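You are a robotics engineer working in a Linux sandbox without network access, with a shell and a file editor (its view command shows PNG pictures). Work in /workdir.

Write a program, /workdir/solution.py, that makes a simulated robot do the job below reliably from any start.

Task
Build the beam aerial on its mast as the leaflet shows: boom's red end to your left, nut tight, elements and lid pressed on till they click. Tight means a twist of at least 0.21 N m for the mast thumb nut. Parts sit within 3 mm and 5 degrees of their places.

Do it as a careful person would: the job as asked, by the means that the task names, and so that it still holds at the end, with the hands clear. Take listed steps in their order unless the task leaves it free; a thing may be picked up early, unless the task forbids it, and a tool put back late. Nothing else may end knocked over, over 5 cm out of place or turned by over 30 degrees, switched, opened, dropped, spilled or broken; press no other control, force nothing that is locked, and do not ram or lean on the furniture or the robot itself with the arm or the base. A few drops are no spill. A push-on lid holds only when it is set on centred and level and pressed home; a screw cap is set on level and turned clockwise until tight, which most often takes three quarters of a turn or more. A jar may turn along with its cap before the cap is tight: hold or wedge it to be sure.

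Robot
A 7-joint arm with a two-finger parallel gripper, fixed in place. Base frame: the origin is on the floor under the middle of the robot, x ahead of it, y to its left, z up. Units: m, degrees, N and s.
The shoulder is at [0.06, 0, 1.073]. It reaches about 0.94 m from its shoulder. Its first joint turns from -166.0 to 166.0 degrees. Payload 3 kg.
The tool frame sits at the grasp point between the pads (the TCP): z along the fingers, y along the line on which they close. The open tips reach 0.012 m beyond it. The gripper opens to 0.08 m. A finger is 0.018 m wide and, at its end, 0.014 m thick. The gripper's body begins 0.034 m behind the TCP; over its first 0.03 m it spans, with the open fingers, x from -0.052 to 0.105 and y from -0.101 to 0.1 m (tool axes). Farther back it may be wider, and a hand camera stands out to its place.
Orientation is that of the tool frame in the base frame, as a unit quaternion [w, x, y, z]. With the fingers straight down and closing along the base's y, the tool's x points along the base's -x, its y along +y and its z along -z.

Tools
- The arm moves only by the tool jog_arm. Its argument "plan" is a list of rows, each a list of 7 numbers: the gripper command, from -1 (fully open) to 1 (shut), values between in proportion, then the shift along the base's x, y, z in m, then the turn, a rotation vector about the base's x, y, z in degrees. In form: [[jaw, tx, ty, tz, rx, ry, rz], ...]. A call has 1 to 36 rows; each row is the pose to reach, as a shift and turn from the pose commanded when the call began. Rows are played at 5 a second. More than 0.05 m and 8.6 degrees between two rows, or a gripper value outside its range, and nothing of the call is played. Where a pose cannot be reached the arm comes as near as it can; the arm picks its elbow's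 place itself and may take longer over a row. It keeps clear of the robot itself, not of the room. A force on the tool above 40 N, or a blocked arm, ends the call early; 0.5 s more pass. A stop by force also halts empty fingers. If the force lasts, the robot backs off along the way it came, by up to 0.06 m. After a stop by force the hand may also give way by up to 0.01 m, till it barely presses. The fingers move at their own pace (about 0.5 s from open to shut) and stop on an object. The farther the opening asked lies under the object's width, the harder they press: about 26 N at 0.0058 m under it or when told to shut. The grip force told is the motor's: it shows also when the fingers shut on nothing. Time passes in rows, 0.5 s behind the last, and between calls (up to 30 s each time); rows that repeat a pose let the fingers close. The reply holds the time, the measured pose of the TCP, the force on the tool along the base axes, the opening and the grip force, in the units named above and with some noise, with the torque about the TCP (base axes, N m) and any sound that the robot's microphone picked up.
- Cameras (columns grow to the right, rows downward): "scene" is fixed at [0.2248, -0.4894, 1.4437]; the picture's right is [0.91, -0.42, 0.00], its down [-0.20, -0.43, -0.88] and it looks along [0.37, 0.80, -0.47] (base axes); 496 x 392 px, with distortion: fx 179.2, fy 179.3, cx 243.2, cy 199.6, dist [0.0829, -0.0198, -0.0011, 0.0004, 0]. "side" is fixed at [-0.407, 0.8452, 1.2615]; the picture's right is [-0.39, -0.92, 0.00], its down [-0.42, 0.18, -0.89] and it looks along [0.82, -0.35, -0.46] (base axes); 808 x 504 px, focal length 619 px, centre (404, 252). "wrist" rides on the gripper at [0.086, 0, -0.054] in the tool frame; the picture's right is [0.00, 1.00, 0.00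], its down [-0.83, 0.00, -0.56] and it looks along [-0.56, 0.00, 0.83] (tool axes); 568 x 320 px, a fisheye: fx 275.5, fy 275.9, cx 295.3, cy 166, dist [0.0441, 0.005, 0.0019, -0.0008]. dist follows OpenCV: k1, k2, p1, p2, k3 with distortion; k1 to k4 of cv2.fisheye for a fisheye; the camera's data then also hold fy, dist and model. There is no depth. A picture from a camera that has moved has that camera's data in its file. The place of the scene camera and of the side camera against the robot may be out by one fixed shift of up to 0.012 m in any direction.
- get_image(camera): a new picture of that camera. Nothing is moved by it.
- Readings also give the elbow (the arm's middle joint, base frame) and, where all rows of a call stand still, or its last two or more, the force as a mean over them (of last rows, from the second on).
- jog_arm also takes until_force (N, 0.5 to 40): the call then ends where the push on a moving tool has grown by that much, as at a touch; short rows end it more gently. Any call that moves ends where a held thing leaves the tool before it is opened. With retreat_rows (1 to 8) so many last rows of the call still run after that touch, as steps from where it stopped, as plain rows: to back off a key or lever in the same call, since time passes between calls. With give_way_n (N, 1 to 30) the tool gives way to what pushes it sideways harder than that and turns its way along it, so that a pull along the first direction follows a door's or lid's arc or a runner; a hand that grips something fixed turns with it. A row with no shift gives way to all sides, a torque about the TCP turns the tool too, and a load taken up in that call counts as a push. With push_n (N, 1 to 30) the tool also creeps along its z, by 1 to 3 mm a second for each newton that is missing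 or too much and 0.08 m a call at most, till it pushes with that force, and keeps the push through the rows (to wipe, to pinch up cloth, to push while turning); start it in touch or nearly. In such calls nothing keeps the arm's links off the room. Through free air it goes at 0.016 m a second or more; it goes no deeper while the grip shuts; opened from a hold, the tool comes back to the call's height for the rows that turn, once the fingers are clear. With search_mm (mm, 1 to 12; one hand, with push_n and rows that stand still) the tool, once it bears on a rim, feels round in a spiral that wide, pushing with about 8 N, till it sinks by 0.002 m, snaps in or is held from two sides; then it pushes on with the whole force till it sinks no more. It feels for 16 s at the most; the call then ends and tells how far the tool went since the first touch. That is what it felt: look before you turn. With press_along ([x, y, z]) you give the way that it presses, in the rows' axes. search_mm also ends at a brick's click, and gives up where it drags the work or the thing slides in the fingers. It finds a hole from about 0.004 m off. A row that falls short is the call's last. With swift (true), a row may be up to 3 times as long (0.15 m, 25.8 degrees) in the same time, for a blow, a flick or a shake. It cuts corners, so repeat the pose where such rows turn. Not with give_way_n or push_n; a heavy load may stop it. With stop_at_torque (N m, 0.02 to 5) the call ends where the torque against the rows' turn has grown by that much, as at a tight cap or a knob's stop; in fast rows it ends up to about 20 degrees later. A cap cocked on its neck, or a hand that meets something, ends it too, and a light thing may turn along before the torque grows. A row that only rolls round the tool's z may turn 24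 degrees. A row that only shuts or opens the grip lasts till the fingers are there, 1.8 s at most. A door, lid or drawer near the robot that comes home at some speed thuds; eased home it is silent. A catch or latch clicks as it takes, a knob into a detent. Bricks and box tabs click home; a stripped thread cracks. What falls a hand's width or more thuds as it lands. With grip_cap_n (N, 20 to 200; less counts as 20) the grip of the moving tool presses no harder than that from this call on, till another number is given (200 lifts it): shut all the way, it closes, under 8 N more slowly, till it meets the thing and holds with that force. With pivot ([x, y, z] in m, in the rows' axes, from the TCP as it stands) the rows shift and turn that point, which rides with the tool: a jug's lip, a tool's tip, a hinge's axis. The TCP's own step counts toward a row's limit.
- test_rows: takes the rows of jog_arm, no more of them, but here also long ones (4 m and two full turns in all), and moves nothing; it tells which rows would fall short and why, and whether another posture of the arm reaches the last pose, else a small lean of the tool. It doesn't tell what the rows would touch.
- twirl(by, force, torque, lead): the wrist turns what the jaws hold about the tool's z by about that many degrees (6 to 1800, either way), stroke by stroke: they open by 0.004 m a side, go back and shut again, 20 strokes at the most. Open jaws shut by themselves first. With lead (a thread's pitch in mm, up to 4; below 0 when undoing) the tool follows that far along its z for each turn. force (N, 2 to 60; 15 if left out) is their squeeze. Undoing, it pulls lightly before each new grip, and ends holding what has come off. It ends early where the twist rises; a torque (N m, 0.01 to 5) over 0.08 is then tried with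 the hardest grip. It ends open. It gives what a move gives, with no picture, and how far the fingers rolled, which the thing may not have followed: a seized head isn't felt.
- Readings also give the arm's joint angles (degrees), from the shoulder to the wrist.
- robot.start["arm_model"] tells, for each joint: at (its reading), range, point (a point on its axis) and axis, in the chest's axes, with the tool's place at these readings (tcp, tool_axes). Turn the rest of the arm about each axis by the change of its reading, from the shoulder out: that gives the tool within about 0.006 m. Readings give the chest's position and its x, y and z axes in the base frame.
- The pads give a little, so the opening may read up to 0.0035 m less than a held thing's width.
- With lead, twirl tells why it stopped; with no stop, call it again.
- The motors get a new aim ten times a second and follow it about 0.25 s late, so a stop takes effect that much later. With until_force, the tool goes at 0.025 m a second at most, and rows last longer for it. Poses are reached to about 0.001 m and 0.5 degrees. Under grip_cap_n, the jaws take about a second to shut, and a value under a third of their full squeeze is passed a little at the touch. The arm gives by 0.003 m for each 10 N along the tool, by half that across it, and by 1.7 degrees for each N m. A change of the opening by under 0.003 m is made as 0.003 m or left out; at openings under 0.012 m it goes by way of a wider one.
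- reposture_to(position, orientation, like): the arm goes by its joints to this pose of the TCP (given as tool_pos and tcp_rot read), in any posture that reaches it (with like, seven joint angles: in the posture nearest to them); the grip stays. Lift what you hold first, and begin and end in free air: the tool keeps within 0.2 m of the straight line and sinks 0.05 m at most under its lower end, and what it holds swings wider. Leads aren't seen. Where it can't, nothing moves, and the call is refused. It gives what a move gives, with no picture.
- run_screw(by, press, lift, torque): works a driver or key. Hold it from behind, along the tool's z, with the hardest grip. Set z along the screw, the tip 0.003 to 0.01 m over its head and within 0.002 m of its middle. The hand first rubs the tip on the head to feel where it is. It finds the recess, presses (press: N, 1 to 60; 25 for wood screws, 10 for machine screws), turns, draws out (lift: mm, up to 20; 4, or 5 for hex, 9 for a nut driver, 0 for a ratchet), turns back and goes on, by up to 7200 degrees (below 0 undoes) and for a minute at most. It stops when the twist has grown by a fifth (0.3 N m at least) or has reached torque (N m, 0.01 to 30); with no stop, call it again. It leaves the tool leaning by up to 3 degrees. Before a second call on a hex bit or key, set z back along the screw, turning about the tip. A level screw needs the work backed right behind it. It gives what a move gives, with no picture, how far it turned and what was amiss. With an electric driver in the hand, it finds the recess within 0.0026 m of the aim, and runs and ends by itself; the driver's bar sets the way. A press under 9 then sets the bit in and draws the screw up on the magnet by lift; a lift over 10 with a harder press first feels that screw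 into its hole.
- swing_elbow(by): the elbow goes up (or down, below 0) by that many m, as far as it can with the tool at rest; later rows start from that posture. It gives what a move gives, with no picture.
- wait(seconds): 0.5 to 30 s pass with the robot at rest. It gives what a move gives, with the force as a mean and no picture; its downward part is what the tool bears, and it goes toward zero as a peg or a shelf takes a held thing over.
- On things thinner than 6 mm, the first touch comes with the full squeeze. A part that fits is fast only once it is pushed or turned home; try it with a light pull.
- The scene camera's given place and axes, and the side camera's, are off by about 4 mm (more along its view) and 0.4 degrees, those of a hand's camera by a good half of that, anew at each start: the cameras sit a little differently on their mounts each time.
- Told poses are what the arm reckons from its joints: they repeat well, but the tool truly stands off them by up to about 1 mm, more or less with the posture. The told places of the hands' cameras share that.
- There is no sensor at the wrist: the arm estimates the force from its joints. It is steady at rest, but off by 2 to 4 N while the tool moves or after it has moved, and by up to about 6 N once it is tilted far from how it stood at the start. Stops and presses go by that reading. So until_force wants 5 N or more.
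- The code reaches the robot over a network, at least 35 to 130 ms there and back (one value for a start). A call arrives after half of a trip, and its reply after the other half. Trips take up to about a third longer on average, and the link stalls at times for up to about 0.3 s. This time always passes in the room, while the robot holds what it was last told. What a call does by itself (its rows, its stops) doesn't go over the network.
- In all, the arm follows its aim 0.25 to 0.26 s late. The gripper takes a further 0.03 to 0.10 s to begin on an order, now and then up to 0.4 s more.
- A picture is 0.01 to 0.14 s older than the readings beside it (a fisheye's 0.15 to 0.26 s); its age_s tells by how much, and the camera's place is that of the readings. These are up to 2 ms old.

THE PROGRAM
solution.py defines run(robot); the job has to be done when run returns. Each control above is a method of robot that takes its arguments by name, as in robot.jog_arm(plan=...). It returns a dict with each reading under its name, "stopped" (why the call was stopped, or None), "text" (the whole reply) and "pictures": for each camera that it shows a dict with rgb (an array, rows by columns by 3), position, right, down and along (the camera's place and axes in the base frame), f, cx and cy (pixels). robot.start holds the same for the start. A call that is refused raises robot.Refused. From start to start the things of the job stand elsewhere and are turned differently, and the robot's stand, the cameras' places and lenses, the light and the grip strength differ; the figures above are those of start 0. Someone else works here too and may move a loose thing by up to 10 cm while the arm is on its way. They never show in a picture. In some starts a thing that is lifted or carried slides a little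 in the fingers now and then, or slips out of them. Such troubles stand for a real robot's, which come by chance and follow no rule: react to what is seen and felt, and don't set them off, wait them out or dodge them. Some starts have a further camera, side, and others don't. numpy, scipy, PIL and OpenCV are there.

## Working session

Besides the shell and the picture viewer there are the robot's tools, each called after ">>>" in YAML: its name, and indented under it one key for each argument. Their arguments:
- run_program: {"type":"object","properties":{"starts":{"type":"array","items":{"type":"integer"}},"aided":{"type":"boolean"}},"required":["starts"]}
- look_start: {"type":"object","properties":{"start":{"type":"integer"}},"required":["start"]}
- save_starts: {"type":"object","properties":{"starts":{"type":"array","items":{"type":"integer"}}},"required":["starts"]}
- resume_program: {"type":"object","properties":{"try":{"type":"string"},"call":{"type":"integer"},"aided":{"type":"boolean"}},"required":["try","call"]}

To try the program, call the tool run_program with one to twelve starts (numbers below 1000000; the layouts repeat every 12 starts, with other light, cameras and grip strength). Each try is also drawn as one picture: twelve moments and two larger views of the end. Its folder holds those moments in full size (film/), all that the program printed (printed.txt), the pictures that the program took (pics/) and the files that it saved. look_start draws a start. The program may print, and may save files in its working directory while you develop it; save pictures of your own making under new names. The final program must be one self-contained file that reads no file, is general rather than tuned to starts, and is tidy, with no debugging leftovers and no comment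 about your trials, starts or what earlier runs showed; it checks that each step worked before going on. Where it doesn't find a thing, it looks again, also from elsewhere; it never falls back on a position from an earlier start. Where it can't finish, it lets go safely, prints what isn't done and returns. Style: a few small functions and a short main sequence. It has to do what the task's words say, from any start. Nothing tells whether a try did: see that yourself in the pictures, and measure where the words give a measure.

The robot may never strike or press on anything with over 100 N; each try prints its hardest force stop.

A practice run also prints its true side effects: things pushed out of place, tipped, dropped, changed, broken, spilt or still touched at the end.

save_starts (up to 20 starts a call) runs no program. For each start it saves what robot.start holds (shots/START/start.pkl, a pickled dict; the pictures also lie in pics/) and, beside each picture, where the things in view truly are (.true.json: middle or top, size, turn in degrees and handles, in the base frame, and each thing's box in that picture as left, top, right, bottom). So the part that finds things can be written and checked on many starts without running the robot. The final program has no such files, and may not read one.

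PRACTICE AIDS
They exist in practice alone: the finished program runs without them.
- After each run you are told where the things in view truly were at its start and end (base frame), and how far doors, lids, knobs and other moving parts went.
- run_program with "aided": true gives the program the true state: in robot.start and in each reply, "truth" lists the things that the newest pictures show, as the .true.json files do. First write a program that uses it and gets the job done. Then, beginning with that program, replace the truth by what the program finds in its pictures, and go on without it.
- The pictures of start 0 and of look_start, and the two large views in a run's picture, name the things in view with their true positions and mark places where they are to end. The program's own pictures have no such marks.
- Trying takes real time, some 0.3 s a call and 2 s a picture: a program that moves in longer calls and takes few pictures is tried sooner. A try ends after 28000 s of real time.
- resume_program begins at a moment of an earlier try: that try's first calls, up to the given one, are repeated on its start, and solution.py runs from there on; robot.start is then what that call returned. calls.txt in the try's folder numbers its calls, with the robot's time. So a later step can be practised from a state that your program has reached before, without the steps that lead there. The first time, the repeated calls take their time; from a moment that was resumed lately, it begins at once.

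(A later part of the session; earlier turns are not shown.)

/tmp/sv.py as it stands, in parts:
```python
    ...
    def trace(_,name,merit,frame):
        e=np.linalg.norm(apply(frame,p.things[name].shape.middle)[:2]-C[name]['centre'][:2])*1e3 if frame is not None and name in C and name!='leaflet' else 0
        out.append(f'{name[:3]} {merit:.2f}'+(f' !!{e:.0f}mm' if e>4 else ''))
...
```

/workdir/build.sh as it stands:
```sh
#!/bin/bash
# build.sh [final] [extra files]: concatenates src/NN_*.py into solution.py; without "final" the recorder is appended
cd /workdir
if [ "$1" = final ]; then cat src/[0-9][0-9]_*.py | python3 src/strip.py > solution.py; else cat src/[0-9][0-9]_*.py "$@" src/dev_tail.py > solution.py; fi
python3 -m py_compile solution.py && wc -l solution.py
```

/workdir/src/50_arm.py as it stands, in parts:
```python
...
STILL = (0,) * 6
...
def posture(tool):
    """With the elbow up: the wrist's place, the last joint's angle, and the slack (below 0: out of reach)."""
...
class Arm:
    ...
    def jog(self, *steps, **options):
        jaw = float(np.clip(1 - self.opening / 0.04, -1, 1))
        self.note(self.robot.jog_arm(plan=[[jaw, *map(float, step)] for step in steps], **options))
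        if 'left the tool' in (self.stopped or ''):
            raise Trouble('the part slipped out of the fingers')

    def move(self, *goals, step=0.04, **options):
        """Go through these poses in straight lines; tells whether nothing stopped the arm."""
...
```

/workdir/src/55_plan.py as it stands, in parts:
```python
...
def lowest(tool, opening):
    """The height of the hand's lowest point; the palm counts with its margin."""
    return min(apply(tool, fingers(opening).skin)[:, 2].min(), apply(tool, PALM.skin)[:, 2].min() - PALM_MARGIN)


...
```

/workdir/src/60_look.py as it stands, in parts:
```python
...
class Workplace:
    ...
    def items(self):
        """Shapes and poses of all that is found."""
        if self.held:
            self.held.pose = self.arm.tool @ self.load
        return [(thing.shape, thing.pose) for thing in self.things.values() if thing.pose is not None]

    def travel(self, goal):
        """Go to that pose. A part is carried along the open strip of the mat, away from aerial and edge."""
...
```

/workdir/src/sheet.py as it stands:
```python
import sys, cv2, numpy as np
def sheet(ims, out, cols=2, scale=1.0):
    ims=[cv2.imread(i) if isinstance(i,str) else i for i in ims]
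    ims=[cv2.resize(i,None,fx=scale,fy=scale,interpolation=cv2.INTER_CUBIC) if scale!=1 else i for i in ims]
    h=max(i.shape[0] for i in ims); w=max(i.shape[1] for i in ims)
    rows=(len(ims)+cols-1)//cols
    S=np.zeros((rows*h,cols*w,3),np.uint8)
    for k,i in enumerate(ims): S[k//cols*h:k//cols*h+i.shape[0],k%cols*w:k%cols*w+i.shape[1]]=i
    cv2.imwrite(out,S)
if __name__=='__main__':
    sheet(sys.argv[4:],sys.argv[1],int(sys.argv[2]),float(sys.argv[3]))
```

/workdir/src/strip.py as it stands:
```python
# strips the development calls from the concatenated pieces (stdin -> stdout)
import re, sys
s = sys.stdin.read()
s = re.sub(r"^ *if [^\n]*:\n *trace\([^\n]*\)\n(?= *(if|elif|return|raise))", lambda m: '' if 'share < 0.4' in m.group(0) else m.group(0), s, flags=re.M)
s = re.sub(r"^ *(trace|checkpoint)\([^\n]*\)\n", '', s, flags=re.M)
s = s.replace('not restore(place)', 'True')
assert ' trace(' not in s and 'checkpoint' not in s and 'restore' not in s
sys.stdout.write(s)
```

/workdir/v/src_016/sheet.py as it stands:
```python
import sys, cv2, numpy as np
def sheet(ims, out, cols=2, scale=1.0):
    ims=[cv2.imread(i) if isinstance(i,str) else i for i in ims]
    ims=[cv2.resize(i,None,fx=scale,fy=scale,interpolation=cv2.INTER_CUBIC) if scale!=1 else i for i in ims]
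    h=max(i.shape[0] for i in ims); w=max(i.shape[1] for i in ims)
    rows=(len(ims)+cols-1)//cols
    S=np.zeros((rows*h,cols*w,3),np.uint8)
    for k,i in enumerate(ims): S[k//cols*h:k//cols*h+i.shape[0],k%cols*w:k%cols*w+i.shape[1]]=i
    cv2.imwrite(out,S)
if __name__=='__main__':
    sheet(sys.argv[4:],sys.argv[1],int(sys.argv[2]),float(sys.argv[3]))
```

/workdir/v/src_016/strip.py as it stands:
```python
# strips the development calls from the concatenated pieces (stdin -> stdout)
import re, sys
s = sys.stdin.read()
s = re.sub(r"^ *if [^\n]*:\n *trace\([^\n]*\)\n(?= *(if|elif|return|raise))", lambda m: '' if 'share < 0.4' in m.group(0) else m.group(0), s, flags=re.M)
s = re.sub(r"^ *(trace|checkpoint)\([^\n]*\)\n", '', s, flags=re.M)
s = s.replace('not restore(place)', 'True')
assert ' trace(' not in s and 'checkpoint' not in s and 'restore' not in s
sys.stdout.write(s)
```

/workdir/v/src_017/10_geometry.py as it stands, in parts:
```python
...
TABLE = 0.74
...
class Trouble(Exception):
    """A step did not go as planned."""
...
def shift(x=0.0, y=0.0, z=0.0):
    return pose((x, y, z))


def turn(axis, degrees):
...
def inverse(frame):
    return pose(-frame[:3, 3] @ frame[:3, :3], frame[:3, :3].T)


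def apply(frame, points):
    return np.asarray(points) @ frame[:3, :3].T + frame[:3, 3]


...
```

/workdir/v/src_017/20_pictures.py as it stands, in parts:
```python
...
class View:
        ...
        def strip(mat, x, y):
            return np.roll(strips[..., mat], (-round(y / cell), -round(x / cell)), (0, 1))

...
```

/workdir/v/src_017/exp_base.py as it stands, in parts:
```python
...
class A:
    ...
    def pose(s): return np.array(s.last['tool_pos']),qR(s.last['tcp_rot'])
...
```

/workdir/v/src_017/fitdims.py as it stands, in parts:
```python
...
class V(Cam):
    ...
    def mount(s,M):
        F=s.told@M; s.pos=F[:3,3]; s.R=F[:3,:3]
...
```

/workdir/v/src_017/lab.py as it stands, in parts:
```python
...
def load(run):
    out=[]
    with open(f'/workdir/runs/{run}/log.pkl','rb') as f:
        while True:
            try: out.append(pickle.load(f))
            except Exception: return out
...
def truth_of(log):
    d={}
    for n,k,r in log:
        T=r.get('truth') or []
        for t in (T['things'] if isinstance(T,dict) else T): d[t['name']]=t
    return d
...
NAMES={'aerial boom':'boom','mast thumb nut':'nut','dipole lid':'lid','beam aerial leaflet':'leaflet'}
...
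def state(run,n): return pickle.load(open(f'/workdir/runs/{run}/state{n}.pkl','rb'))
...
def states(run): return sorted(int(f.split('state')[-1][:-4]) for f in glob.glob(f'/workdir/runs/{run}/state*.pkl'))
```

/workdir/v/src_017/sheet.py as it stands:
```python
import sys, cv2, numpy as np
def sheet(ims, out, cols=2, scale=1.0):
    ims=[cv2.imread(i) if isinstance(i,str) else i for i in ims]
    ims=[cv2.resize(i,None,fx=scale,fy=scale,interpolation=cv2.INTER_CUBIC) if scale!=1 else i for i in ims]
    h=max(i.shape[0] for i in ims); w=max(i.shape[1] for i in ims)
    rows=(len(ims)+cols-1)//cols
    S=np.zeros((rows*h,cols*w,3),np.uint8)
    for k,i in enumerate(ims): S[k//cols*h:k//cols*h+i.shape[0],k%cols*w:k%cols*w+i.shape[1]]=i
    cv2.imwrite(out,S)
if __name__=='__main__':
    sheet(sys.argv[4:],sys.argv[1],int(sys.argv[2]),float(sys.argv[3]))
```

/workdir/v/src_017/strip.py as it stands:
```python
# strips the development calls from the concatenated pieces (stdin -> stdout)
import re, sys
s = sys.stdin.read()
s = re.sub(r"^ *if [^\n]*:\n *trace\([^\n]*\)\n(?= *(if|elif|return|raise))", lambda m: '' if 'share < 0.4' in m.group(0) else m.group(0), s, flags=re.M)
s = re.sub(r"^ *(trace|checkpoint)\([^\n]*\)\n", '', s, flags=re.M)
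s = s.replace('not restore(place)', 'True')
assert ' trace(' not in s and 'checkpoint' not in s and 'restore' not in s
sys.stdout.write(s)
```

View /tmp/leaf.png

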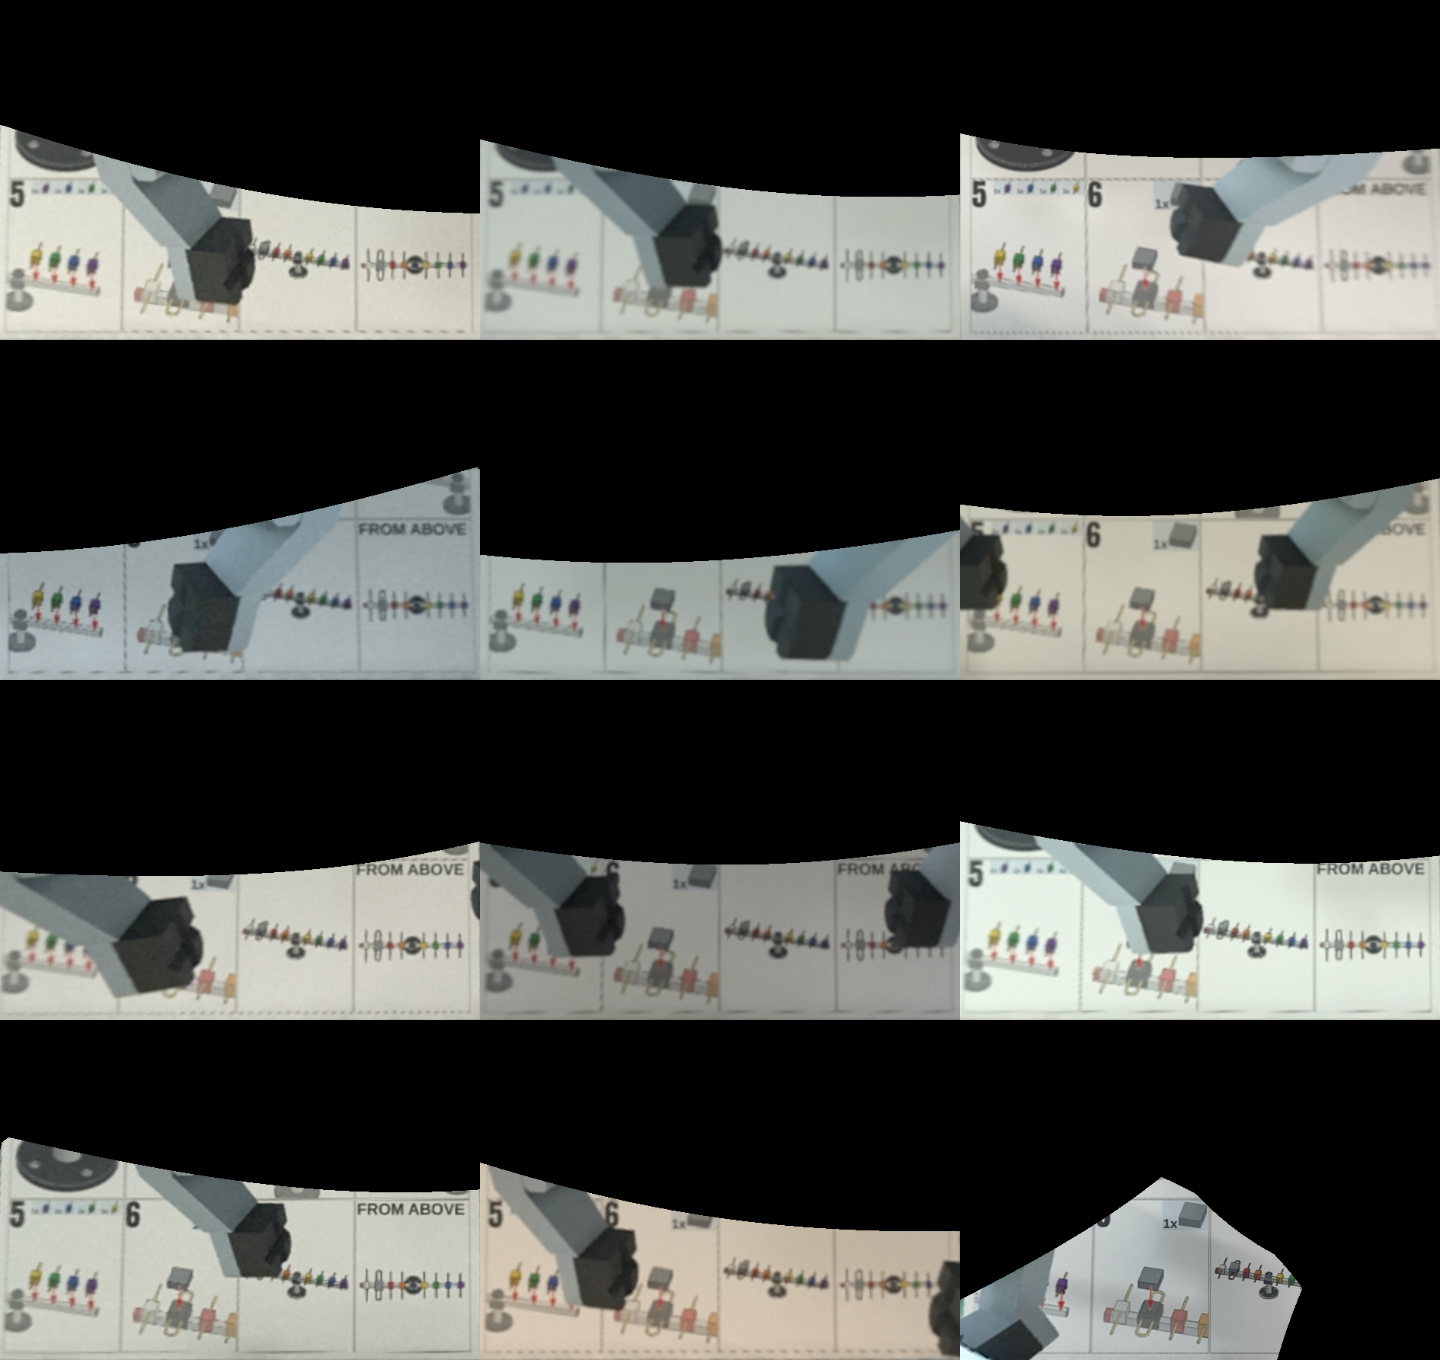

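```bash
cd /workdir && export OMP_NUM_THREADS=1 OPENBLAS_NUM_THREADS=1 && cp -r src v/src_023 && cp solution.py v/sol_023.py; cat /tmp/sl.py; python3 /tmp/sl.py 023_start45 023_start37 023_start43 2>&1 | cut -c1-250 | head -70
```

```text
exec(open('/workdir/src/lab.py').read())
for run in sys.argv[1:]:
    try: tr=open(f'/workdir/runs/{run}/trace.txt').read().split('\n')
    except Exception: continue
    tl=[(i,l) for i,l in enumerate(tr) if 'TROUBLE' in l and 'cannot get' not in l]
    if not tl: continue
    L=load(run); B=inverse(state(run,states(run)[0])[1])
    for i,l in tl:
        n=int(l.split()[0]); mv=[x for x in tr[:i] if ' move ' in x][-1]; m=int(mv.split()[0]); name=mv.split()[3]
        key=[k for k,v in NAMES.items() if v==name]; key=key[0] if key else name+' '
        print(run,l,'|',mv[:60])
        last=None
        for j in range(m,min(n+6,len(L))):
            T=L[j][2].get('truth') or []
            for t in (T['things'] if isinstance(T,dict) else T):
                if t['name'].startswith(key) and 'test' not in t['name']:
                    c=apply(B,np.array(t['centre']))*1e3
                    if last is None or np.linalg.norm(c-last)>3: print('    ',j,L[j][0],len(L[j][1].get('plan',[])),round(L[j][2].get('t',0),1),c.round(),t['yaw'],t['tilt'],'tool',(apply(B,np.array(L[j][2].get('tool_pos',(0,0,0))))*1e3).round()); last=c
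023_start45 159 452 TROUBLE the part slipped out of the fingers | 149 436 move black MOUNT 0 lean -10 -10 w32 a179.0 open 46 3
     149 jog_arm 3 435.8 [ 105. -194.   17.] -136.0 0 tool [-181.  -13.  133.]
     158 jog_arm 4 450.3 [ 105. -196.   62.] -136.0 0 tool [ 108. -196.   71.]
     159 jog_arm 23 452.4 [  90. -183.   17.] -174.0 0 tool [  37. -171.   90.]
023_start45 195 513 TROUBLE the part slipped out of the fingers | 185 491 move black MOUNT 0 lean -10 -10 w32 a179.0 open 46 3
     185 get_image 0 0 [  90. -183.   17.] -174.0 0 tool [ 140. -780. -740.]
     194 jog_arm 4 511.3 [  90. -183.   62.] -174.0 0 tool [  93. -185.   72.]
     195 jog_arm 18 512.6 [  34. -245.   18.] -32.0 94 tool [  71. -178.   78.]
     196 jog_arm 2 513.6 [  27. -250.   16.] -17.0 90 tool [  71. -178.   78.]
023_start45 386 853 TROUBLE the part slipped out of the fingers | 377 836 move orange MOUNT 0 lean 0 0 w20 a198.0 open 34 23 c
     377 get_image 0 0 [  59. -193.   13.] -46.0 0 tool [ 140. -780. -740.]
     386 jog_arm 4 853.1 [ 145. -190.   13.] -109.0 86 tool [  60. -195.   70.]
     387 jog_arm 2 854.2 [ 149. -191.   10.] 147.0 90 tool [  60. -195.   70.]
023_start37 131 396 TROUBLE the white part is not where it was | 128 388 move white MOUNT 0 lean -10 -10 w20 a175.0 open 34 3
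     128 get_image 0 0 [  93. -142.   13.] -56.0 0 tool [ 190. -730. -740.]
     129 jog_arm 23 394.5 [ 127. -191.   13.] -64.0 0 tool [  93. -153.   70.]
023_start43 201 507 TROUBLE the green part has been moved | 188 482 move red rest 1 lean -30 60 w25 a62.0 open 39 39 cos
     188 get_image 0 0 [-140. -200.   10.] -30.0 90 tool [-430. -630. -740.]
     197 jog_arm 4 495.0 [-141. -201.   55.] 59.0 90 tool [-127. -208.   67.]
     198 jog_arm 35 502.8 [-156. -201.   68.] 5.0 19 tool [-149. -200.   86.]
     199 jog_arm 12 505.8 [-166. -226.   59.] -30.0 3 tool [-155. -232.   75.]
     202 jog_arm 10 509.7 [-166. -226.  105.] -30.0 3 tool [-155. -232.  120.]
     203 jog_arm 36 517.7 [-137. -191.   64.] 112.0 72 tool [-132. -200.   81.]
     204 jog_arm 11 520.4 [-140. -201.   55.] 27.0 90 tool [-126. -209.   67.]
     205 jog_arm 9 523.2 [-140. -201.   10.] 29.0 90 tool [-126. -208.   22.]
```

```bash
cd /workdir && cat > src/x_monkey.py <<'E'


# development only: drops chosen parts once, to practise the recovery
_take = take
_dropped = set()
def take(place, move):
    _take(place, move)
    arm, name = place.arm, move.thing.name
    rng = np.random.default_rng(int(abs(place.mount[0, 3]) * 1e9) + len(_dropped))
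    if name in _VICTIMS and name not in _dropped and move.mounts:
        _dropped.add(name)
        here = arm.tool
        y = apply(inverse(place.bench), here[:3, 3])[1]
        here = pose((np.clip(y, -0.22, -0.13) - y) * place.bench[:3, 1]) @ here
        if name == 'boom':
            options = [shift(z=0.045) @ here @ turn('x', s * rng.uniform(35, 60)) for s in rng.permutation([-1, 1])]
        else:
            options = [shift(z=rng.uniform(0.0, 0.03)) @ here @ turn('y', a) for a in (rng.uniform(55, 75), 55, 45, -40, 30)]
        goal = next((o for o in options if posture(o)[2] > 0.05 and lowest(o, 0.05) > TABLE + 0.012), options[-1])
        place.travel(goal)
        trace('MONKEY', name, goal)
        arm.opening = 0.07
        way = goal[:3, 2] * (1, 1, 0) * (0.0 if name == 'boom' else 0.025)
        spin = goal[:3, 1] * (0 if name == 'boom' else 6)
        arm.jog(STILL, (*way, *spin), (*way, *spin))
        place.held = None
        arm.move(shift(z=0.05) @ arm.tool)
        raise Trouble('monkey dropped the ' + name)
_VICTIMS = 'nut', 'lid', 'black'
E
./build.sh src/x_monkey.py
```

```text
1468 solution.py
```

>>> run_program:
  starts: [48,49,50,51,52,53,54,55]
  aided: true

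```text
start 48: the program ran to its end; ended at 1080 s after 584 calls; force stops 0; side effects: none; picture: runs/024_start48/film.png
truly, at the start (base frame, m): aerial boom middle [0.25, 0.528, 0.747], turned -45.0 degrees; mast thumb nut middle [0.513, 0.441, 0.747], turned -72.0 degrees; white reflector element middle [0.395, 0.514, 0.753], turned -51.0 degrees; black dipole element middle [0.266, 0.643, 0.757], turned -42.0 degrees; red director element middle [0.441, 0.353, 0.75], turned 104.0 degrees; orange director element middle [0.15, 0.743, 0.75], turned -179.0 degrees; yellow director element middle [0.341, 0.544, 0.753], turned -58.0 degrees; green director element middle [0.305, 0.778, 0.753], turned -53.0 degrees; blue director element middle [0.422, 0.63, 0.753], turned -39.0 degrees; purple director element middle [0.328, 0.619, 0.753], turned -61.0 degrees; dipole lid middle [0.231, 0.841, 0.746], turned -154.0 degrees; swab tube middle [0.544, 0.262, 0.783], turned -35.0 degrees; flux jar middle [0.605, 0.322, 0.764], turned -35.0 degrees; alcohol bottle middle [0.665, 0.382, 0.789], turned -35.0 degrees
truly, at the end (base frame, m): aerial boom middle [0.425, 0.685, 0.808], turned -44.0 degrees; mast thumb nut middle [0.526, 0.441, 0.747], turned 47.0 degrees; white reflector element middle [0.395, 0.514, 0.753], turned -51.0 degrees; black dipole element middle [0.266, 0.643, 0.757], turned -42.0 degrees; red director element middle [0.452, 0.367, 0.753], turned -76.0 degrees; orange director element middle [0.15, 0.743, 0.75], turned -179.0 degrees; yellow director element middle [0.341, 0.544, 0.753], turned -58.0 degrees; green director element middle [0.475, 0.493, 0.753], turned 104.0 degrees; blue director element middle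 [0.432, 0.431, 0.753], turned -106.0 degrees; purple director element middle [0.328, 0.619, 0.753], turned -61.0 degrees; dipole lid middle [0.054, 0.694, 0.746], turned 73.0 degrees; beam aerial leaflet middle [0.582, 0.844, 0.873], turned -34.0 degrees; alcohol bottle middle [0.665, 0.382, 0.789], turned -35.0 degrees; flux jar middle [0.605, 0.322, 0.764], turned -35.0 degrees; swab tube middle [0.544, 0.262, 0.783], turned -35.0 degrees
monkey dropped the nut; looking again
the green part has been moved; looking again
the hand cannot get at the nut part; looking again
the hand cannot get at the nut part; looking again
the hand cannot get at the nut part; looking again
the hand cannot get at the nut part; looking again
the hand cannot get at the nut part; looking again
the hand cannot get at the nut part; looking again
Not mounted: nut, white, black, red, orange, yellow, green, blue, purple, lid

start 49: the program ran to its end; ended at 1696 s after 629 calls; force stops 0; side effects: none; picture: runs/024_start49/film.png
truly, at the start (base frame, m): aerial boom middle [0.209, 0.469, 0.747], turned -47.0 degrees; mast thumb nut middle [0.511, 0.579, 0.747], turned -6.0 degrees; white reflector element middle [0.356, 0.478, 0.753], turned -56.0 degrees; black dipole element middle [0.251, 0.639, 0.757], turned -35.0 degrees; red director element middle [0.454, 0.343, 0.75], turned -169.0 degrees; orange director element middle [0.208, 0.738, 0.75], turned 50.0 degrees; yellow director element middle [0.346, 0.577, 0.753], turned -42.0 degrees; green director element middle [0.143, 0.653, 0.753], turned -35.0 degrees; blue director element middle [0.415, 0.43, 0.75], turned -38.0 degrees; purple director element middle [0.272, 0.581, 0.753], turned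 -46.0 degrees; dipole lid middle [0.314, 0.805, 0.746], turned -123.0 degrees; swab tube middle [0.509, 0.226, 0.783], turned -35.0 degrees; flux jar middle [0.569, 0.286, 0.764], turned -35.0 degrees; alcohol bottle middle [0.629, 0.346, 0.789], turned -35.0 degrees
truly, at the end (base frame, m): aerial boom middle [0.39, 0.65, 0.807], turned -46.0 degrees; mast thumb nut middle [0.393, 0.647, 0.822], turned -13.0 degrees; white reflector element middle [0.356, 0.478, 0.753], turned -56.0 degrees; black dipole element middle [0.251, 0.639, 0.757], turned -35.0 degrees; red director element middle [0.454, 0.344, 0.75], turned -154.0 degrees; orange director element middle [0.208, 0.738, 0.75], turned 50.0 degrees; yellow director element middle [0.346, 0.577, 0.753], turned -42.0 degrees; green director element middle [0.143, 0.653, 0.753], turned -35.0 degrees; blue director element middle [0.415, 0.43, 0.75], turned -38.0 degrees; purple director element middle [0.272, 0.581, 0.753], turned -46.0 degrees; dipole lid middle [0.264, 0.497, 0.746], turned -44.0 degrees; beam aerial leaflet middle [0.563, 0.769, 0.873], turned -43.0 degrees; blue test plug middle [0.116, 0.843, 0.746], turned -45.0 degrees; blue test plug middle [0.08, 0.88, 0.746], turned -45.0 degrees; blue test lead middle [0.013, 0.777, 0.743]
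monkey dropped the nut; looking again
the nut did not come tight; looking again
the nut part was not found; looking again
the nut part was not found; looking again
the nut part was not found; looking again
the nut part was not found; looking again
the nut part was not found; looking again
the nut part was not found; looking again
Not mounted: nut, white, black, red, orange, yellow, green, blue, purple, lid

start 50: the program ran to its end; ended at 2521 s after 1057 calls; force stops 0; side effects: none; picture: runs/024_start50/film.png
truly, at the start (base frame, m): aerial boom middle [0.211, 0.464, 0.747], turned -43.0 degrees; mast thumb nut middle [0.589, 0.503, 0.747], turned -138.0 degrees; white reflector element middle [0.343, 0.484, 0.753], turned -49.0 degrees; black dipole element middle [0.244, 0.607, 0.757], turned -42.0 degrees; red director element middle [0.461, 0.324, 0.75], turned 53.0 degrees; orange director element middle [0.088, 0.728, 0.75], turned 13.0 degrees; yellow director element middle [0.363, 0.586, 0.753], turned -52.0 degrees; green director element middle [0.248, 0.735, 0.75], turned -13.0 degrees; blue director element middle [0.471, 0.437, 0.75], turned -148.0 degrees; purple director element middle [0.268, 0.56, 0.753], turned -52.0 degrees; dipole lid middle [0.154, 0.778, 0.746], turned -152.0 degrees; blue test lead middle [0.013, 0.777, 0.743]
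truly, at the end (base frame, m): aerial boom middle [0.39, 0.649, 0.807], turned -45.0 degrees; mast thumb nut middle [0.392, 0.647, 0.822], turned -162.0 degrees; white reflector element middle [0.268, 0.774, 0.817], turned -45.0 degrees; black dipole element middle [0.3, 0.741, 0.821], turned -45.0 degrees; red director element middle [0.332, 0.708, 0.817], turned 135.0 degrees; orange director element middle [0.363, 0.677, 0.817], turned -45.0 degrees; yellow director element middle [0.422, 0.617, 0.817], turned 134.0 degrees; green director element middle [0.454, 0.584, 0.817], turned -46.0 degrees; blue director element middle [0.487, 0.551, 0.817], turned -45.0 degrees; purple director element middle [0.519, 0.519, 0.817], turned -46.0 degrees; dipole lid middle [0.3, 0.741, 0.836], turned 135.0 degrees; beam aerial leaflet middle [0.492, 0.791, 0.873], turned -29.0 degrees; blue test plug middle [0.116, 0.843, 0.746], turned -45.0 degrees; blue test plug middle [0.08, 0.88, 0.746], turned -45.0 degrees; blue test lead middle [0.013, 0.777, 0.743]; black test plug middle [0.042, 0.917, 0.746], turned -45.0 degrees
monkey dropped the nut; looking again
monkey dropped the black; looking again
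monkey dropped the lid; looking again
the lid part did not go onto its seat; looking again
the lid part did not go onto its seat; looking again
the lid part did not go onto its seat; looking again
the lid part did not go onto its seat; looking again
the lid part did not go onto its seat; looking again
the lid part did not go onto its seat; looking again
The aerial is built.

start 51: the program ran to its end; ended at 2028 s after 1061 calls; force stops 0; side effects: none; picture: runs/024_start51/film.png
truly, at the start (base frame, m): aerial boom middle [0.32, 0.425, 0.747], turned -41.0 degrees; mast thumb nut middle [0.667, 0.496, 0.747], turned -88.0 degrees; white reflector element middle [0.538, 0.443, 0.75], turned 145.0 degrees; black dipole element middle [0.376, 0.536, 0.757], turned -40.0 degrees; red director element middle [0.554, 0.306, 0.75], turned 143.0 degrees; orange director element middle [0.251, 0.664, 0.75], turned -48.0 degrees; yellow director element middle [0.469, 0.47, 0.75], turned -31.0 degrees; green director element middle [0.353, 0.628, 0.753], turned -25.0 degrees; blue director element middle [0.539, 0.372, 0.753], turned -42.0 degrees; purple director element middle [0.412, 0.497, 0.753], turned -50.0 degrees; dipole lid middle [0.478, 0.686, 0.746], turned 61.0 degrees; blue test lead middle [0.154, 0.706, 0.743]
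truly, at the end (base frame, m): aerial boom middle [0.531, 0.578, 0.807], turned -45.0 degrees; mast thumb nut middle [0.534, 0.576, 0.822], turned 53.0 degrees; white reflector element middle [0.408, 0.702, 0.817], turned -45.0 degrees; black dipole element middle [0.44, 0.669, 0.821], turned -45.0 degrees; red director element middle [0.473, 0.637, 0.817], turned 135.0 degrees; orange director element middle [0.504, 0.606, 0.817], turned 135.0 degrees; yellow director element middle [0.564, 0.546, 0.817], turned 135.0 degrees; green director element middle [0.596, 0.514, 0.817], turned -45.0 degrees; blue director element middle [0.629, 0.481, 0.817], turned -45.0 degrees; purple director element middle [0.661, 0.449, 0.817], turned -45.0 degrees; dipole lid middle [0.44, 0.669, 0.836], turned 135.0 degrees; blue test plug middle [0.258, 0.772, 0.746], turned -45.0 degrees; beam aerial leaflet middle [0.741, 0.711, 0.873], turned -51.0 degrees; blue test plug middle [0.221, 0.809, 0.746], turned -45.0 degrees; blue test lead middle [0.154, 0.706, 0.743]; black test plug middle [0.183, 0.847, 0.746], turned -45.0 degrees
monkey dropped the nut; looking again
monkey dropped the black; looking again
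the part slipped out of the fingers; looking again
the part slipped out of the fingers; looking again
monkey dropped the lid; looking again
the part slipped out of the fingers; looking again
the part slipped out of the fingers; looking again
the lid part did not go onto its seat; looking again
the part slipped out of the fingers; looking again
the part slipped out of the fingers; looking again
The aerial is built.

start 52: the program ran to its end; ended at 1734 s after 846 calls; force stops 0; side effects: none; picture: runs/024_start52/film.png
truly, at the start (base frame, m): aerial boom middle [0.197, 0.5, 0.747], turned -44.0 degrees; mast thumb nut middle [0.568, 0.599, 0.747], turned 85.0 degrees; white reflector element middle [0.504, 0.482, 0.75], turned 24.0 degrees; black dipole element middle [0.309, 0.611, 0.757], turned 129.0 degrees; red director element middle [0.522, 0.323, 0.75], turned 78.0 degrees; orange director element middle [0.146, 0.675, 0.75], turned 119.0 degrees; yellow director element middle [0.388, 0.514, 0.753], turned -38.0 degrees; green director element middle [0.234, 0.635, 0.753], turned -57.0 degrees; blue director element middle [0.397, 0.43, 0.753], turned -43.0 degrees; purple director element middle [0.302, 0.512, 0.753], turned -28.0 degrees; dipole lid middle [0.414, 0.777, 0.746], turned -106.0 degrees; swab tube middle [0.544, 0.191, 0.783], turned -35.0 degrees; flux jar middle [0.605, 0.251, 0.764], turned -35.0 degrees; alcohol bottle middle [0.665, 0.311, 0.789], turned -35.0 degrees
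truly, at the end (base frame, m): aerial boom middle [0.425, 0.614, 0.807], turned -46.0 degrees; mast thumb nut middle [0.428, 0.612, 0.822], turned -91.0 degrees; white reflector element middle [0.303, 0.739, 0.817], turned 134.0 degrees; black dipole element middle [0.336, 0.706, 0.821], turned -46.0 degrees; red director element middle [0.368, 0.673, 0.817], turned 134.0 degrees; orange director element middle [0.398, 0.642, 0.817], turned 134.0 degrees; yellow director element middle [0.457, 0.582, 0.817], turned -46.0 degrees; green director element middle [0.489, 0.549, 0.817], turned -46.0 degrees; blue director element middle [0.522, 0.516, 0.817], turned -46.0 degrees; purple director element middle [0.554, 0.483, 0.817], turned -46.0 degrees; dipole lid middle [0.336, 0.706, 0.836], turned 134.0 degrees; beam aerial leaflet middle [0.568, 0.848, 0.873], turned -42.0 degrees; blue test plug middle [0.152, 0.808, 0.746], turned -45.0 degrees; blue test plug middle [0.115, 0.845, 0.746], turned -45.0 degrees; blue test lead middle [0.048, 0.741, 0.743]; black test plug middle [0.077, 0.882, 0.746], turned -45.0 degrees
monkey dropped the nut; looking again
monkey dropped the black; looking again
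the black part was not found; looking again
the black part was not found; looking again
the black part was not found; looking again
the black part was not found; looking again
monkey dropped the lid; looking again
The aerial is built.

start 53: the program ran to its end; ended at 687 s after 334 calls; force stops 0; side effects: none; picture: runs/024_start53/film.png
truly, at the start (base frame, m): aerial boom middle [0.198, 0.483, 0.747], turned -43.0 degrees; mast thumb nut middle [0.567, 0.433, 0.747], turned 127.0 degrees; white reflector element middle [0.489, 0.57, 0.75], turned 54.0 degrees; black dipole element middle [0.233, 0.611, 0.757], turned -43.0 degrees; red director element middle [0.495, 0.377, 0.75], turned -177.0 degrees; orange director element middle [0.149, 0.785, 0.75], turned -81.0 degrees; yellow director element middle [0.37, 0.601, 0.753], turned -41.0 degrees; green director element middle [0.21, 0.656, 0.753], turned -47.0 degrees; blue director element middle [0.365, 0.44, 0.753], turned -59.0 degrees; purple director element middle [0.275, 0.516, 0.753], turned -70.0 degrees; dipole lid middle [0.303, 0.738, 0.746], turned -20.0 degrees
truly, at the end (base frame, m): aerial boom middle [0.39, 0.649, 0.807], turned -46.0 degrees; mast thumb nut middle [0.567, 0.323, 0.753], turned -176.0 degrees; white reflector element middle [0.361, 0.505, 0.75], turned -45.0 degrees; black dipole element middle [0.233, 0.611, 0.757], turned -43.0 degrees; red director element middle [0.495, 0.379, 0.75], turned 173.0 degrees; orange director element middle [0.12, 0.668, 0.753], turned -168.0 degrees; yellow director element middle [0.404, 0.374, 0.753], turned -16.0 degrees; green director element middle [0.21, 0.656, 0.753], turned -47.0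 degrees; blue director element middle [0.365, 0.44, 0.753], turned -59.0 degrees; purple director element middle [0.275, 0.516, 0.753], turned -70.0 degrees; dipole lid middle [0.301, 0.588, 0.746], turned -46.0 degrees; alcohol bottle middle [0.629, 0.346, 0.789], turned -35.0 degrees; flux jar middle [0.569, 0.286, 0.764], turned -35.0 degrees; swab tube middle [0.509, 0.226, 0.783], turned -35.0 degrees; yellow cloth middle [0.819, 0.111, 0.757], its own corners [[0.751, 0.206, 0.741], [0.778, 0.13, 0.741], [0.891, 0.126, 0.741], [0.715, 0.07, 0.742]], 28% lying open
monkey dropped the nut; looking again
the nut part is not where it was; looking again
the nut part is not where it was; looking again
the nut part is not where it was; looking again
the nut part is not where it was; looking again
the nut part is not where it was; looking again
the nut part is not where it was; looking again
the nut part is not where it was; looking again
Not mounted: nut, white, black, red, orange, yellow, green, blue, purple, lid

start 54: the program ran to its end; ended at 862 s after 493 calls; force stops 0; side effects: none; picture: runs/024_start54/film.png
truly, at the start (base frame, m): aerial boom middle [0.398, 0.218, 0.747], turned -42.0 degrees; mast thumb nut middle [0.701, 0.306, 0.747], turned -24.0 degrees; white reflector element middle [0.576, 0.179, 0.753], turned -42.0 degrees; black dipole element middle [0.467, 0.349, 0.757], turned -41.0 degrees; red director element middle [0.801, 0.139, 0.75], turned 96.0 degrees; orange director element middle [0.317, 0.43, 0.75], turned -87.0 degrees; yellow director element middle [0.595, 0.3, 0.753], turned -34.0 degrees; green director element middle [0.412, 0.391, 0.753], turned -50.0 degrees; blue director element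 middle [0.619, 0.13, 0.753], turned -35.0 degrees; purple director element middle [0.487, 0.281, 0.75], turned 149.0 degrees; dipole lid middle [0.516, 0.622, 0.746], turned -148.0 degrees; blue test lead middle [0.225, 0.494, 0.743]; blue test plug middle [0.328, 0.56, 0.746], turned -45.0 degrees; blue test plug middle [0.292, 0.597, 0.746], turned -45.0 degrees; black test plug middle [0.254, 0.635, 0.746], turned -45.0 degrees; black test lead middle [0.151, 0.568, 0.743]
truly, at the end (base frame, m): 
monkey dropped the nut; looking again
the hand cannot get at the nut part; looking again
the hand cannot get at the nut part; looking again
the hand cannot get at the nut part; looking again
the hand cannot get at the nut part; looking again
the hand cannot get at the nut part; looking again
the hand cannot get at the nut part; looking again
the hand cannot get at the nut part; looking again
Not mounted: nut, white, black, red, orange, yellow, green, blue, purple, lid

start 55: the program ran to its end; ended at 1765 s after 911 calls; force stops 0; side effects: none; picture: runs/024_start55/film.png
truly, at the start (base frame, m): aerial boom middle [0.408, 0.377, 0.747], turned 3.0 degrees; mast thumb nut middle [0.691, 0.569, 0.747], turned 174.0 degrees; white reflector element middle [0.521, 0.582, 0.753], turned 4.0 degrees; black dipole element middle [0.317, 0.479, 0.757], turned 5.0 degrees; red director element middle [0.666, 0.456, 0.75], turned -166.0 degrees; orange director element middle [0.187, 0.565, 0.75], turned 25.0 degrees; yellow director element middle [0.447, 0.532, 0.75], turned -7.0 degrees; green director element middle [0.248, 0.503, 0.753], turned -2.0 degrees; blue director element middle [0.576, 0.61, 0.753], turned -9.0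 degrees; purple director element middle [0.385, 0.495, 0.753], turned -4.0 degrees; dipole lid middle [0.274, 0.75, 0.746], turned -39.0 degrees; blue test lead middle [0.06, 0.458, 0.743]; black test lead middle [-0.045, 0.458, 0.743]; blue test plug middle [0.034, 0.578, 0.746], turned 0.0 degrees; black test plug middle [-0.019, 0.578, 0.746], turned 0.0 degrees; blue test plug middle [0.086, 0.578, 0.746], turned 0.0 degrees
truly, at the end (base frame, m): aerial boom middle [0.417, 0.635, 0.807], turned -1.0 degrees; mast thumb nut middle [0.42, 0.635, 0.822], turned 62.0 degrees; white reflector element middle [0.242, 0.639, 0.817], turned -1.0 degrees; black dipole element middle [0.288, 0.638, 0.821], turned -2.0 degrees; red director element middle [0.334, 0.637, 0.817], turned -1.0 degrees; orange director element middle [0.378, 0.636, 0.817], turned 179.0 degrees; yellow director element middle [0.462, 0.634, 0.817], turned -1.0 degrees; green director element middle [0.508, 0.633, 0.817], turned -1.0 degrees; blue director element middle [0.554, 0.632, 0.817], turned 179.0 degrees; purple director element middle [0.6, 0.631, 0.817], turned -1.0 degrees; dipole lid middle [0.518, 0.437, 0.746], turned 1.0 degrees; beam aerial leaflet middle [0.551, 0.823, 0.873], turned -2.0 degrees; alcohol bottle middle [0.8, 0.59, 0.789], turned 10.0 degrees; flux jar middle [0.8, 0.505, 0.764], turned 10.0 degrees; swab tube middle [0.8, 0.42, 0.783], turned 10.0 degrees
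monkey dropped the nut; looking again
monkey dropped the black; looking again
monkey dropped the lid; looking again
the hand cannot get at the lid part; looking again
the lid part did not go onto its seat; looking again
the hand cannot get at the lid part; looking again
the hand cannot get at the lid part; looking again
the hand cannot get at the lid part; looking again
the hand cannot get at the lid part; looking again
the hand cannot get at the lid part; looking again
Not mounted: lid
```

```bash
cd /workdir && export OMP_NUM_THREADS=1 OPENBLAS_NUM_THREADS=1; cat > /tmp/mk.py <<'E'
exec(open('/workdir/src/lab.py').read())
# mk.py RUN name [from]: finds/moves/troubles for that part, with its truth
run,name=sys.argv[1:3]; n0=int(sys.argv[3]) if len(sys.argv)>3 else 0
key=[k for k,v in NAMES.items() if v==name]; key=key[0] if key else name+' '
B=inverse(state(run,states(run)[0])[1]); T={}; last=None
with open(f'/workdir/runs/{run}/log.pkl','rb') as f:
    for i in itertools.count():
        try: n,k,r=pickle.load(f)
        except Exception: break
        for t in truth_of([(n,k,r)]).values():
            if t['name'].startswith(key) and 'test' not in t['name']: last=f"{(apply(B,np.array(t['centre']))*1e3).round()} y{t['yaw']} t{t['tilt']}"
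        T[i]=last
import re
for l in open(f'/workdir/runs/{run}/trace.txt'):
    w=l.split()
    if int(w[0])<n0: continue
    if w[2]=='TROUBLE' or w[2]=='twirl' and name=='nut' and 0 or len(w)>3 and w[3]==name and w[2] in ('find','move','MONKEY','search','down')+tuple(sys.argv[4:]):
        s=l.strip()[:110]
        if w[2]=='find' and '[' in l:
            a,b=[np.array(x.split(),float) for x in re.findall(r'\[([^\]]*)\]',l)]; F=B@pose(a/1e3,Rotation.from_rotvec(b,degrees=True).as_matrix())
            s=' '.join(w[:5])+f' at {(F[:3,3]*1e3).round()} up {F[2,:3].round()}'
        print(s,'||',T[min(int(w[0]),len(T)-1)])
E
for s in 48 49 53 54; do echo == $s; python3 /tmp/mk.py 024_start$s nut | awk 'NR<=24'; done
```

```text
== 48
30 48 find nut 0.80 at [ 230. -114.    0.] up [0. 0. 1.] || [ 229. -115.    7.] y-72.0 t0
54 107 find nut 0.85 at [ 230. -114.    0.] up [0. 0. 1.] || [ 229. -115.    7.] y-72.0 t0
132 290 move nut MOUNT 0 lean 0 0 w27 a80.0 open 41 41 cost 0.0 0.1 || [ 229. -115.    7.] y-72.0 t0
142 307 MONKEY nut [502.4 429.9 806.6][  61.7 -123.    25.9] || [ 231. -136.   62.] y-64.0 t45
144 309 TROUBLE monkey dropped the nut || [ 239. -175.    7.] y3.0 t180
170 348 find nut 0.62 at [ 238. -175.    0.] up [0. 0. 1.] || [ 239. -175.    7.] y3.0 t180
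170 348 move nut rest 0 lean 0 0 w27 a15.000000000000004 open 55 41 cost 0.0 0.0 || [ 239. -175.    7.] y3.0 t180
184 387 down nut False [-0.   0.4  0.3][0. 0. 0.] || [ 245. -120.    7.] y-45.0 t180
188 391 move nut MOUNT 0 lean 0 0 w27 a80.0 open 41 41 cost 0.0 0.1 || [ 245. -120.    7.] y-45.0 t180
191 397 TROUBLE the green part has been moved || [ 245. -120.    7.] y-45.0 t180
217 436 find nut 0.60 at [ 246. -119.   14.] up [ 0. -0. -1.] || [ 245. -120.    7.] y-45.0 t180
217 436 move nut rest 2 lean 0 0 w27 a64.0 open 41 41 cost 0.0 0.0 || [ 245. -120.    7.] y-45.0 t180
231 475 down nut False [ 0.6  0.1 -0.3][0. 0. 0.] || [ 241. -105.    8.] y50.0 t179
235 478 move nut rest 2 lean 0 0 w27 a64.0 open 41 41 cost 0.0 0.0 || [ 241. -105.    7.] y50.0 t180
249 505 down nut False [-0.   0.3 -0.3][0. 0. 0.] || [ 239. -106.    7.] y50.0 t179
253 508 move nut rest 2 lean 0 0 w27 a64.0 open 41 41 cost 0.0 0.0 || [ 239. -106.    7.] y50.0 t180
267 534 down nut False [ 1.1 -0.3  0.1][0. 0. 0.] || [ 241. -105.    7.] y47.0 t179
271 538 move nut rest 2 lean 0 0 w27 a64.0 open 41 41 cost 0.0 0.0 || [ 241. -105.    7.] y47.0 t179
285 562 down nut False [ 0.2  0.3 -0.2][0. 0. 0.] || [ 240. -106.    7.] y45.0 t179
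289 566 move nut rest 2 lean 0 0 w27 a64.0 open 41 41 cost 0.0 0.0 || [ 240. -106.    7.] y45.0 t180
303 591 down nut False [ 1.1 -0.1 -0.1][0. 0. 0.] || [ 240. -105.    7.] y49.0 t179
307 596 move nut rest 2 lean 0 0 w27 a64.0 open 41 41 cost 0.0 0.0 || [ 240. -107.    7.] y49.0 t180
321 622 down nut False [ 0.4 -0.8 -0.3][0. 0. 0.] || [ 241. -107.    7.] y49.0 t178
325 626 move nut rest 2 lean 0 0 w27 a64.0 open 41 41 cost 0.0 0.0 || [ 240. -106.    7.] y49.0 t180
== 49
24 36 find nut 0.85 at [135.  31.   0.] up [0. 0. 1.] || [135.  31.   7.] y-6.0 t0
24 36 move nut rest 0 lean 0 0 w27 a80.0 open 41 41 cost 0.0 0.0 || [135.  31.   7.] y-6.0 t0
38 85 down nut True [ 0.2  0.4 -0.4][0. 0. 0.] || [ 241. -105.    7.] y-5.0 t0
83 174 move nut MOUNT 0 lean 0 0 w27 a80.0 open 41 41 cost 0.0 0.0 || [ 241. -105.    7.] y-5.0 t0
93 190 MONKEY nut [474.  390.2 809.9][  50.1 -116.7   25.9] || [ 240. -136.   66.] y-20.0 t55
95 193 TROUBLE monkey dropped the nut || [ 199. -168.    7.] y125.0 t180
121 229 find nut 0.61 at [ 198. -169.    0.] up [0. 0. 1.] || [ 199. -168.    7.] y125.0 t180
121 229 move nut rest 0 lean 25 25 w27 a78.0 open 41 41 cost 2.2 0.0 || [ 199. -168.    7.] y125.0 t180
136 264 down nut False [ 0.1 -0.2 -1.9][0. 0. 0.] || [ 239. -105.   11.] y131.0 t180
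140 267 move nut MOUNT 0 lean 0 0 w27 a80.0 open 41 41 cost 0.0 0.0 || [ 240. -105.    7.] y131.0 t180
158 295 search nut -4.2mm 0.4mm [ -0.7   0.8 -10.8] None  it sank and bears again, or is h || [ 3. -2. 82.] y-171.0 t180
182 761 TROUBLE the nut did not come tight || [ 3. -2. 82.] y-13.0 t180
208 798 find nut 0.35 at [-365.  202.   13.] up [-1. -0. -0.] || [ 3. -2. 82.] y-13.0 t180
232 842 find nut 0.28 at [-369.  204.    0.] up [0. 0. 1.] || [ 3. -2. 82.] y-13.0 t180
256 894 find nut 0.24 at [-396.  229.    0.] up [0. 0. 1.] || [ 3. -2. 82.] y-13.0 t180
256 894 TROUBLE the nut part was not found || [ 3. -2. 82.] y-13.0 t180
282 955 find nut 0.31 at [-364.  201.   13.] up [-1. -0. -0.] || [ 3. -2. 82.] y-13.0 t180
306 999 find nut 0.30 at [-395.  228.    0.] up [0. 0. 1.] || [ 3. -2. 82.] y-13.0 t180
330 1050 find nut 0.26 at [-395.  228.    0.] up [0. 0. 1.] || [ 3. -2. 82.] y-13.0 t180
330 1050 TROUBLE the nut part was not found || [ 3. -2. 82.] y-13.0 t180
356 1111 find nut 0.25 at [-396.  228.    0.] up [0. 0. 1.] || [ 3. -2. 82.] y-13.0 t180
380 1155 find nut 0.27 at [-396.  229.    0.] up [0. 0. 1.] || [ 3. -2. 82.] y-13.0 t180
404 1207 find nut 0.25 at [-395.  228.    0.] up [0. 0. 1.] || [ 3. -2. 82.] y-13.0 t180
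404 1207 TROUBLE the nut part was not found || [ 3. -2. 82.] y-13.0 t180
== 53
24 36 find nut 0.77 at [281. -22.   0.] up [0. 0. 1.] || [282. -21.   7.] y127.0 t0
116 225 move nut MOUNT 0 lean 0 0 w27 a80.0 open 41 41 cost 0.0 0.0 || [282. -21.   7.] y127.0 t0
126 242 MONKEY nut [488.  358.4 814.9][101.4 -79.8  60.5] || [ 287. -133.   73.] y147.0 t62
128 244 TROUBLE monkey dropped the nut || [362. -98.  13.] y-176.0 t90
154 283 find nut 0.51 at [367. -99.   0.] up [0. 0. 1.] || [362. -98.  13.] y-176.0 t90
154 283 move nut rest 0 lean 30 30 w27 a20.0 open 41 41 cost 1.9 1.4 || [362. -98.  13.] y-176.0 t90
157 308 TROUBLE the nut part is not where it was || [362. -98.  13.] y-176.0 t90
183 346 find nut 0.51 at [368. -99.   0.] up [0. 0. 1.] || [362. -98.  13.] y-176.0 t90
183 346 move nut rest 0 lean 30 30 w27 a20.0 open 41 41 cost 2.0 1.4 || [362. -98.  13.] y-176.0 t90
186 369 TROUBLE the nut part is not where it was || [362. -98.  13.] y-176.0 t90
212 408 find nut 0.51 at [367. -99.   0.] up [0. 0. 1.] || [362. -98.  13.] y-176.0 t90
212 408 move nut rest 0 lean 30 30 w27 a20.0 open 31 41 cost 3.9 1.4 || [362. -98.  13.] y-176.0 t90
215 431 TROUBLE the nut part is not where it was || [362. -98.  13.] y-176.0 t90
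241 470 find nut 0.52 at [367. -99.   0.] up [0. 0. 1.] || [362. -98.  13.] y-176.0 t90
241 470 move nut rest 0 lean 30 30 w27 a20.0 open 33 41 cost 5.9 1.4 || [362. -98.  13.] y-176.0 t90
244 494 TROUBLE the nut part is not where it was || [362. -98.  13.] y-176.0 t90
270 533 find nut 0.54 at [367. -99.   0.] up [0. 0. 1.] || [362. -98.  13.] y-176.0 t90
270 533 move nut rest 0 lean 30 30 w27 a20.0 open 33 41 cost 7.9 1.4 || [362. -98.  13.] y-176.0 t90
273 557 TROUBLE the nut part is not where it was || [362. -98.  13.] y-176.0 t90
299 596 find nut 0.53 at [367. -99.   0.] up [0. 0. 1.] || [362. -98.  13.] y-176.0 t90
299 596 move nut rest 0 lean 30 30 w27 a20.0 open 41 41 cost 9.7 1.4 || [362. -98.  13.] y-176.0 t90
302 620 TROUBLE the nut part is not where it was || [362. -98.  13.] y-176.0 t90
328 658 find nut 0.53 at [367. -99.   0.] up [0. 0. 1.] || [362. -98.  13.] y-176.0 t90
328 658 move nut rest 0 lean 30 30 w27 a20.0 open 33 41 cost 11.9 1.4 || [362. -98.  13.] y-176.0 t90
== 54
24 37 find nut 0.89 at [112.  28.   0.] up [0. 0. 1.] || [112.  27.   7.] y-24.0 t0
24 37 move nut rest 0 lean 0 0 w27 a80.0 open 41 41 cost 0.0 0.0 || [112.  27.   7.] y-24.0 t0
38 88 down nut False [ 0.3  0.1 -0.4][0. 0. 0.] || [ 240. -122.    7.] y-14.0 t1
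62 137 move nut MOUNT 0 lean 0 0 w27 a80.0 open 41 41 cost 0.0 0.0 || [ 240. -122.    7.] y-14.0 t0
72 153 MONKEY nut [684.3 103.8 827.3][ -15.7 -133.9   -6.5] || [ 235. -133.   82.] y-14.0 t45
74 156 TROUBLE monkey dropped the nut || [ 205. -152.    7.] y147.0 t180
100 194 find nut 0.61 at [ 206. -151.   14.] up [-0.  0. -1.] || [ 205. -152.    7.] y147.0 t180
100 194 move nut rest 2 lean 0 0 w27 a64.0 open 41 41 cost 0.0 0.0 || [ 205. -152.    7.] y147.0 t180
114 231 down nut False [ 0.3 -0.1 -0.6][0. 0. 0.] || [ 225. -151.    7.] y174.0 t179
118 235 move nut rest 2 lean 0 0 w27 a64.0 open 41 41 cost 0.0 0.0 || [ 225. -151.    7.] y174.0 t179
132 260 down nut False [ 0.6  0.3 -0.3][0. 0. 0.] || [ 225. -150.    7.] y174.0 t179
136 264 move nut rest 2 lean 0 0 w27 a64.0 open 41 41 cost 0.0 0.0 || [ 225. -150.    7.] y174.0 t179
150 288 down nut False [-0.3  0.1 -0.2][0. 0. 0.] || [ 225. -152.    7.] y173.0 t179
154 291 move nut rest 2 lean 0 0 w27 a64.0 open 41 41 cost 0.0 0.0 || [ 225. -152.    7.] y173.0 t180
168 316 down nut False [ 0.4 -0.3 -0.4][0. 0. 0.] || [ 225. -151.    7.] y172.0 t179
172 320 move nut rest 2 lean 0 0 w27 a64.0 open 41 41 cost 0.0 0.0 || [ 225. -151.    7.] y172.0 t179
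186 344 down nut False [-0.3 -0.1 -0.1][0. 0. 0.] || [ 225. -152.    7.] y171.0 t179
190 348 move nut rest 2 lean 0 0 w27 a64.0 open 41 41 cost 0.0 0.0 || [ 225. -152.    7.] y171.0 t180
204 374 down nut False [ 0.2  0.3 -0.3][0. 0. 0.] || [ 225. -151.    7.] y172.0 t179
208 378 move nut rest 2 lean 0 0 w27 a64.0 open 41 41 cost 0.0 0.0 || [ 225. -152.    7.] y172.0 t180
222 402 down nut False [0.1 0.5 0.2][0. 0. 0.] || [ 225. -151.    7.] y172.0 t179
226 406 move nut rest 2 lean 0 0 w27 a64.0 open 41 41 cost 0.0 0.0 || [ 225. -151.    7.] y172.0 t180
240 433 down nut False [ 0.8  0.3 -0.3][0. 0. 0.] || [ 225. -150.    7.] y171.0 t179
244 436 move nut rest 2 lean 0 0 w27 a64.0 open 41 41 cost 0.0 0.0 || [ 225. -150.    7.] y171.0 t180
```

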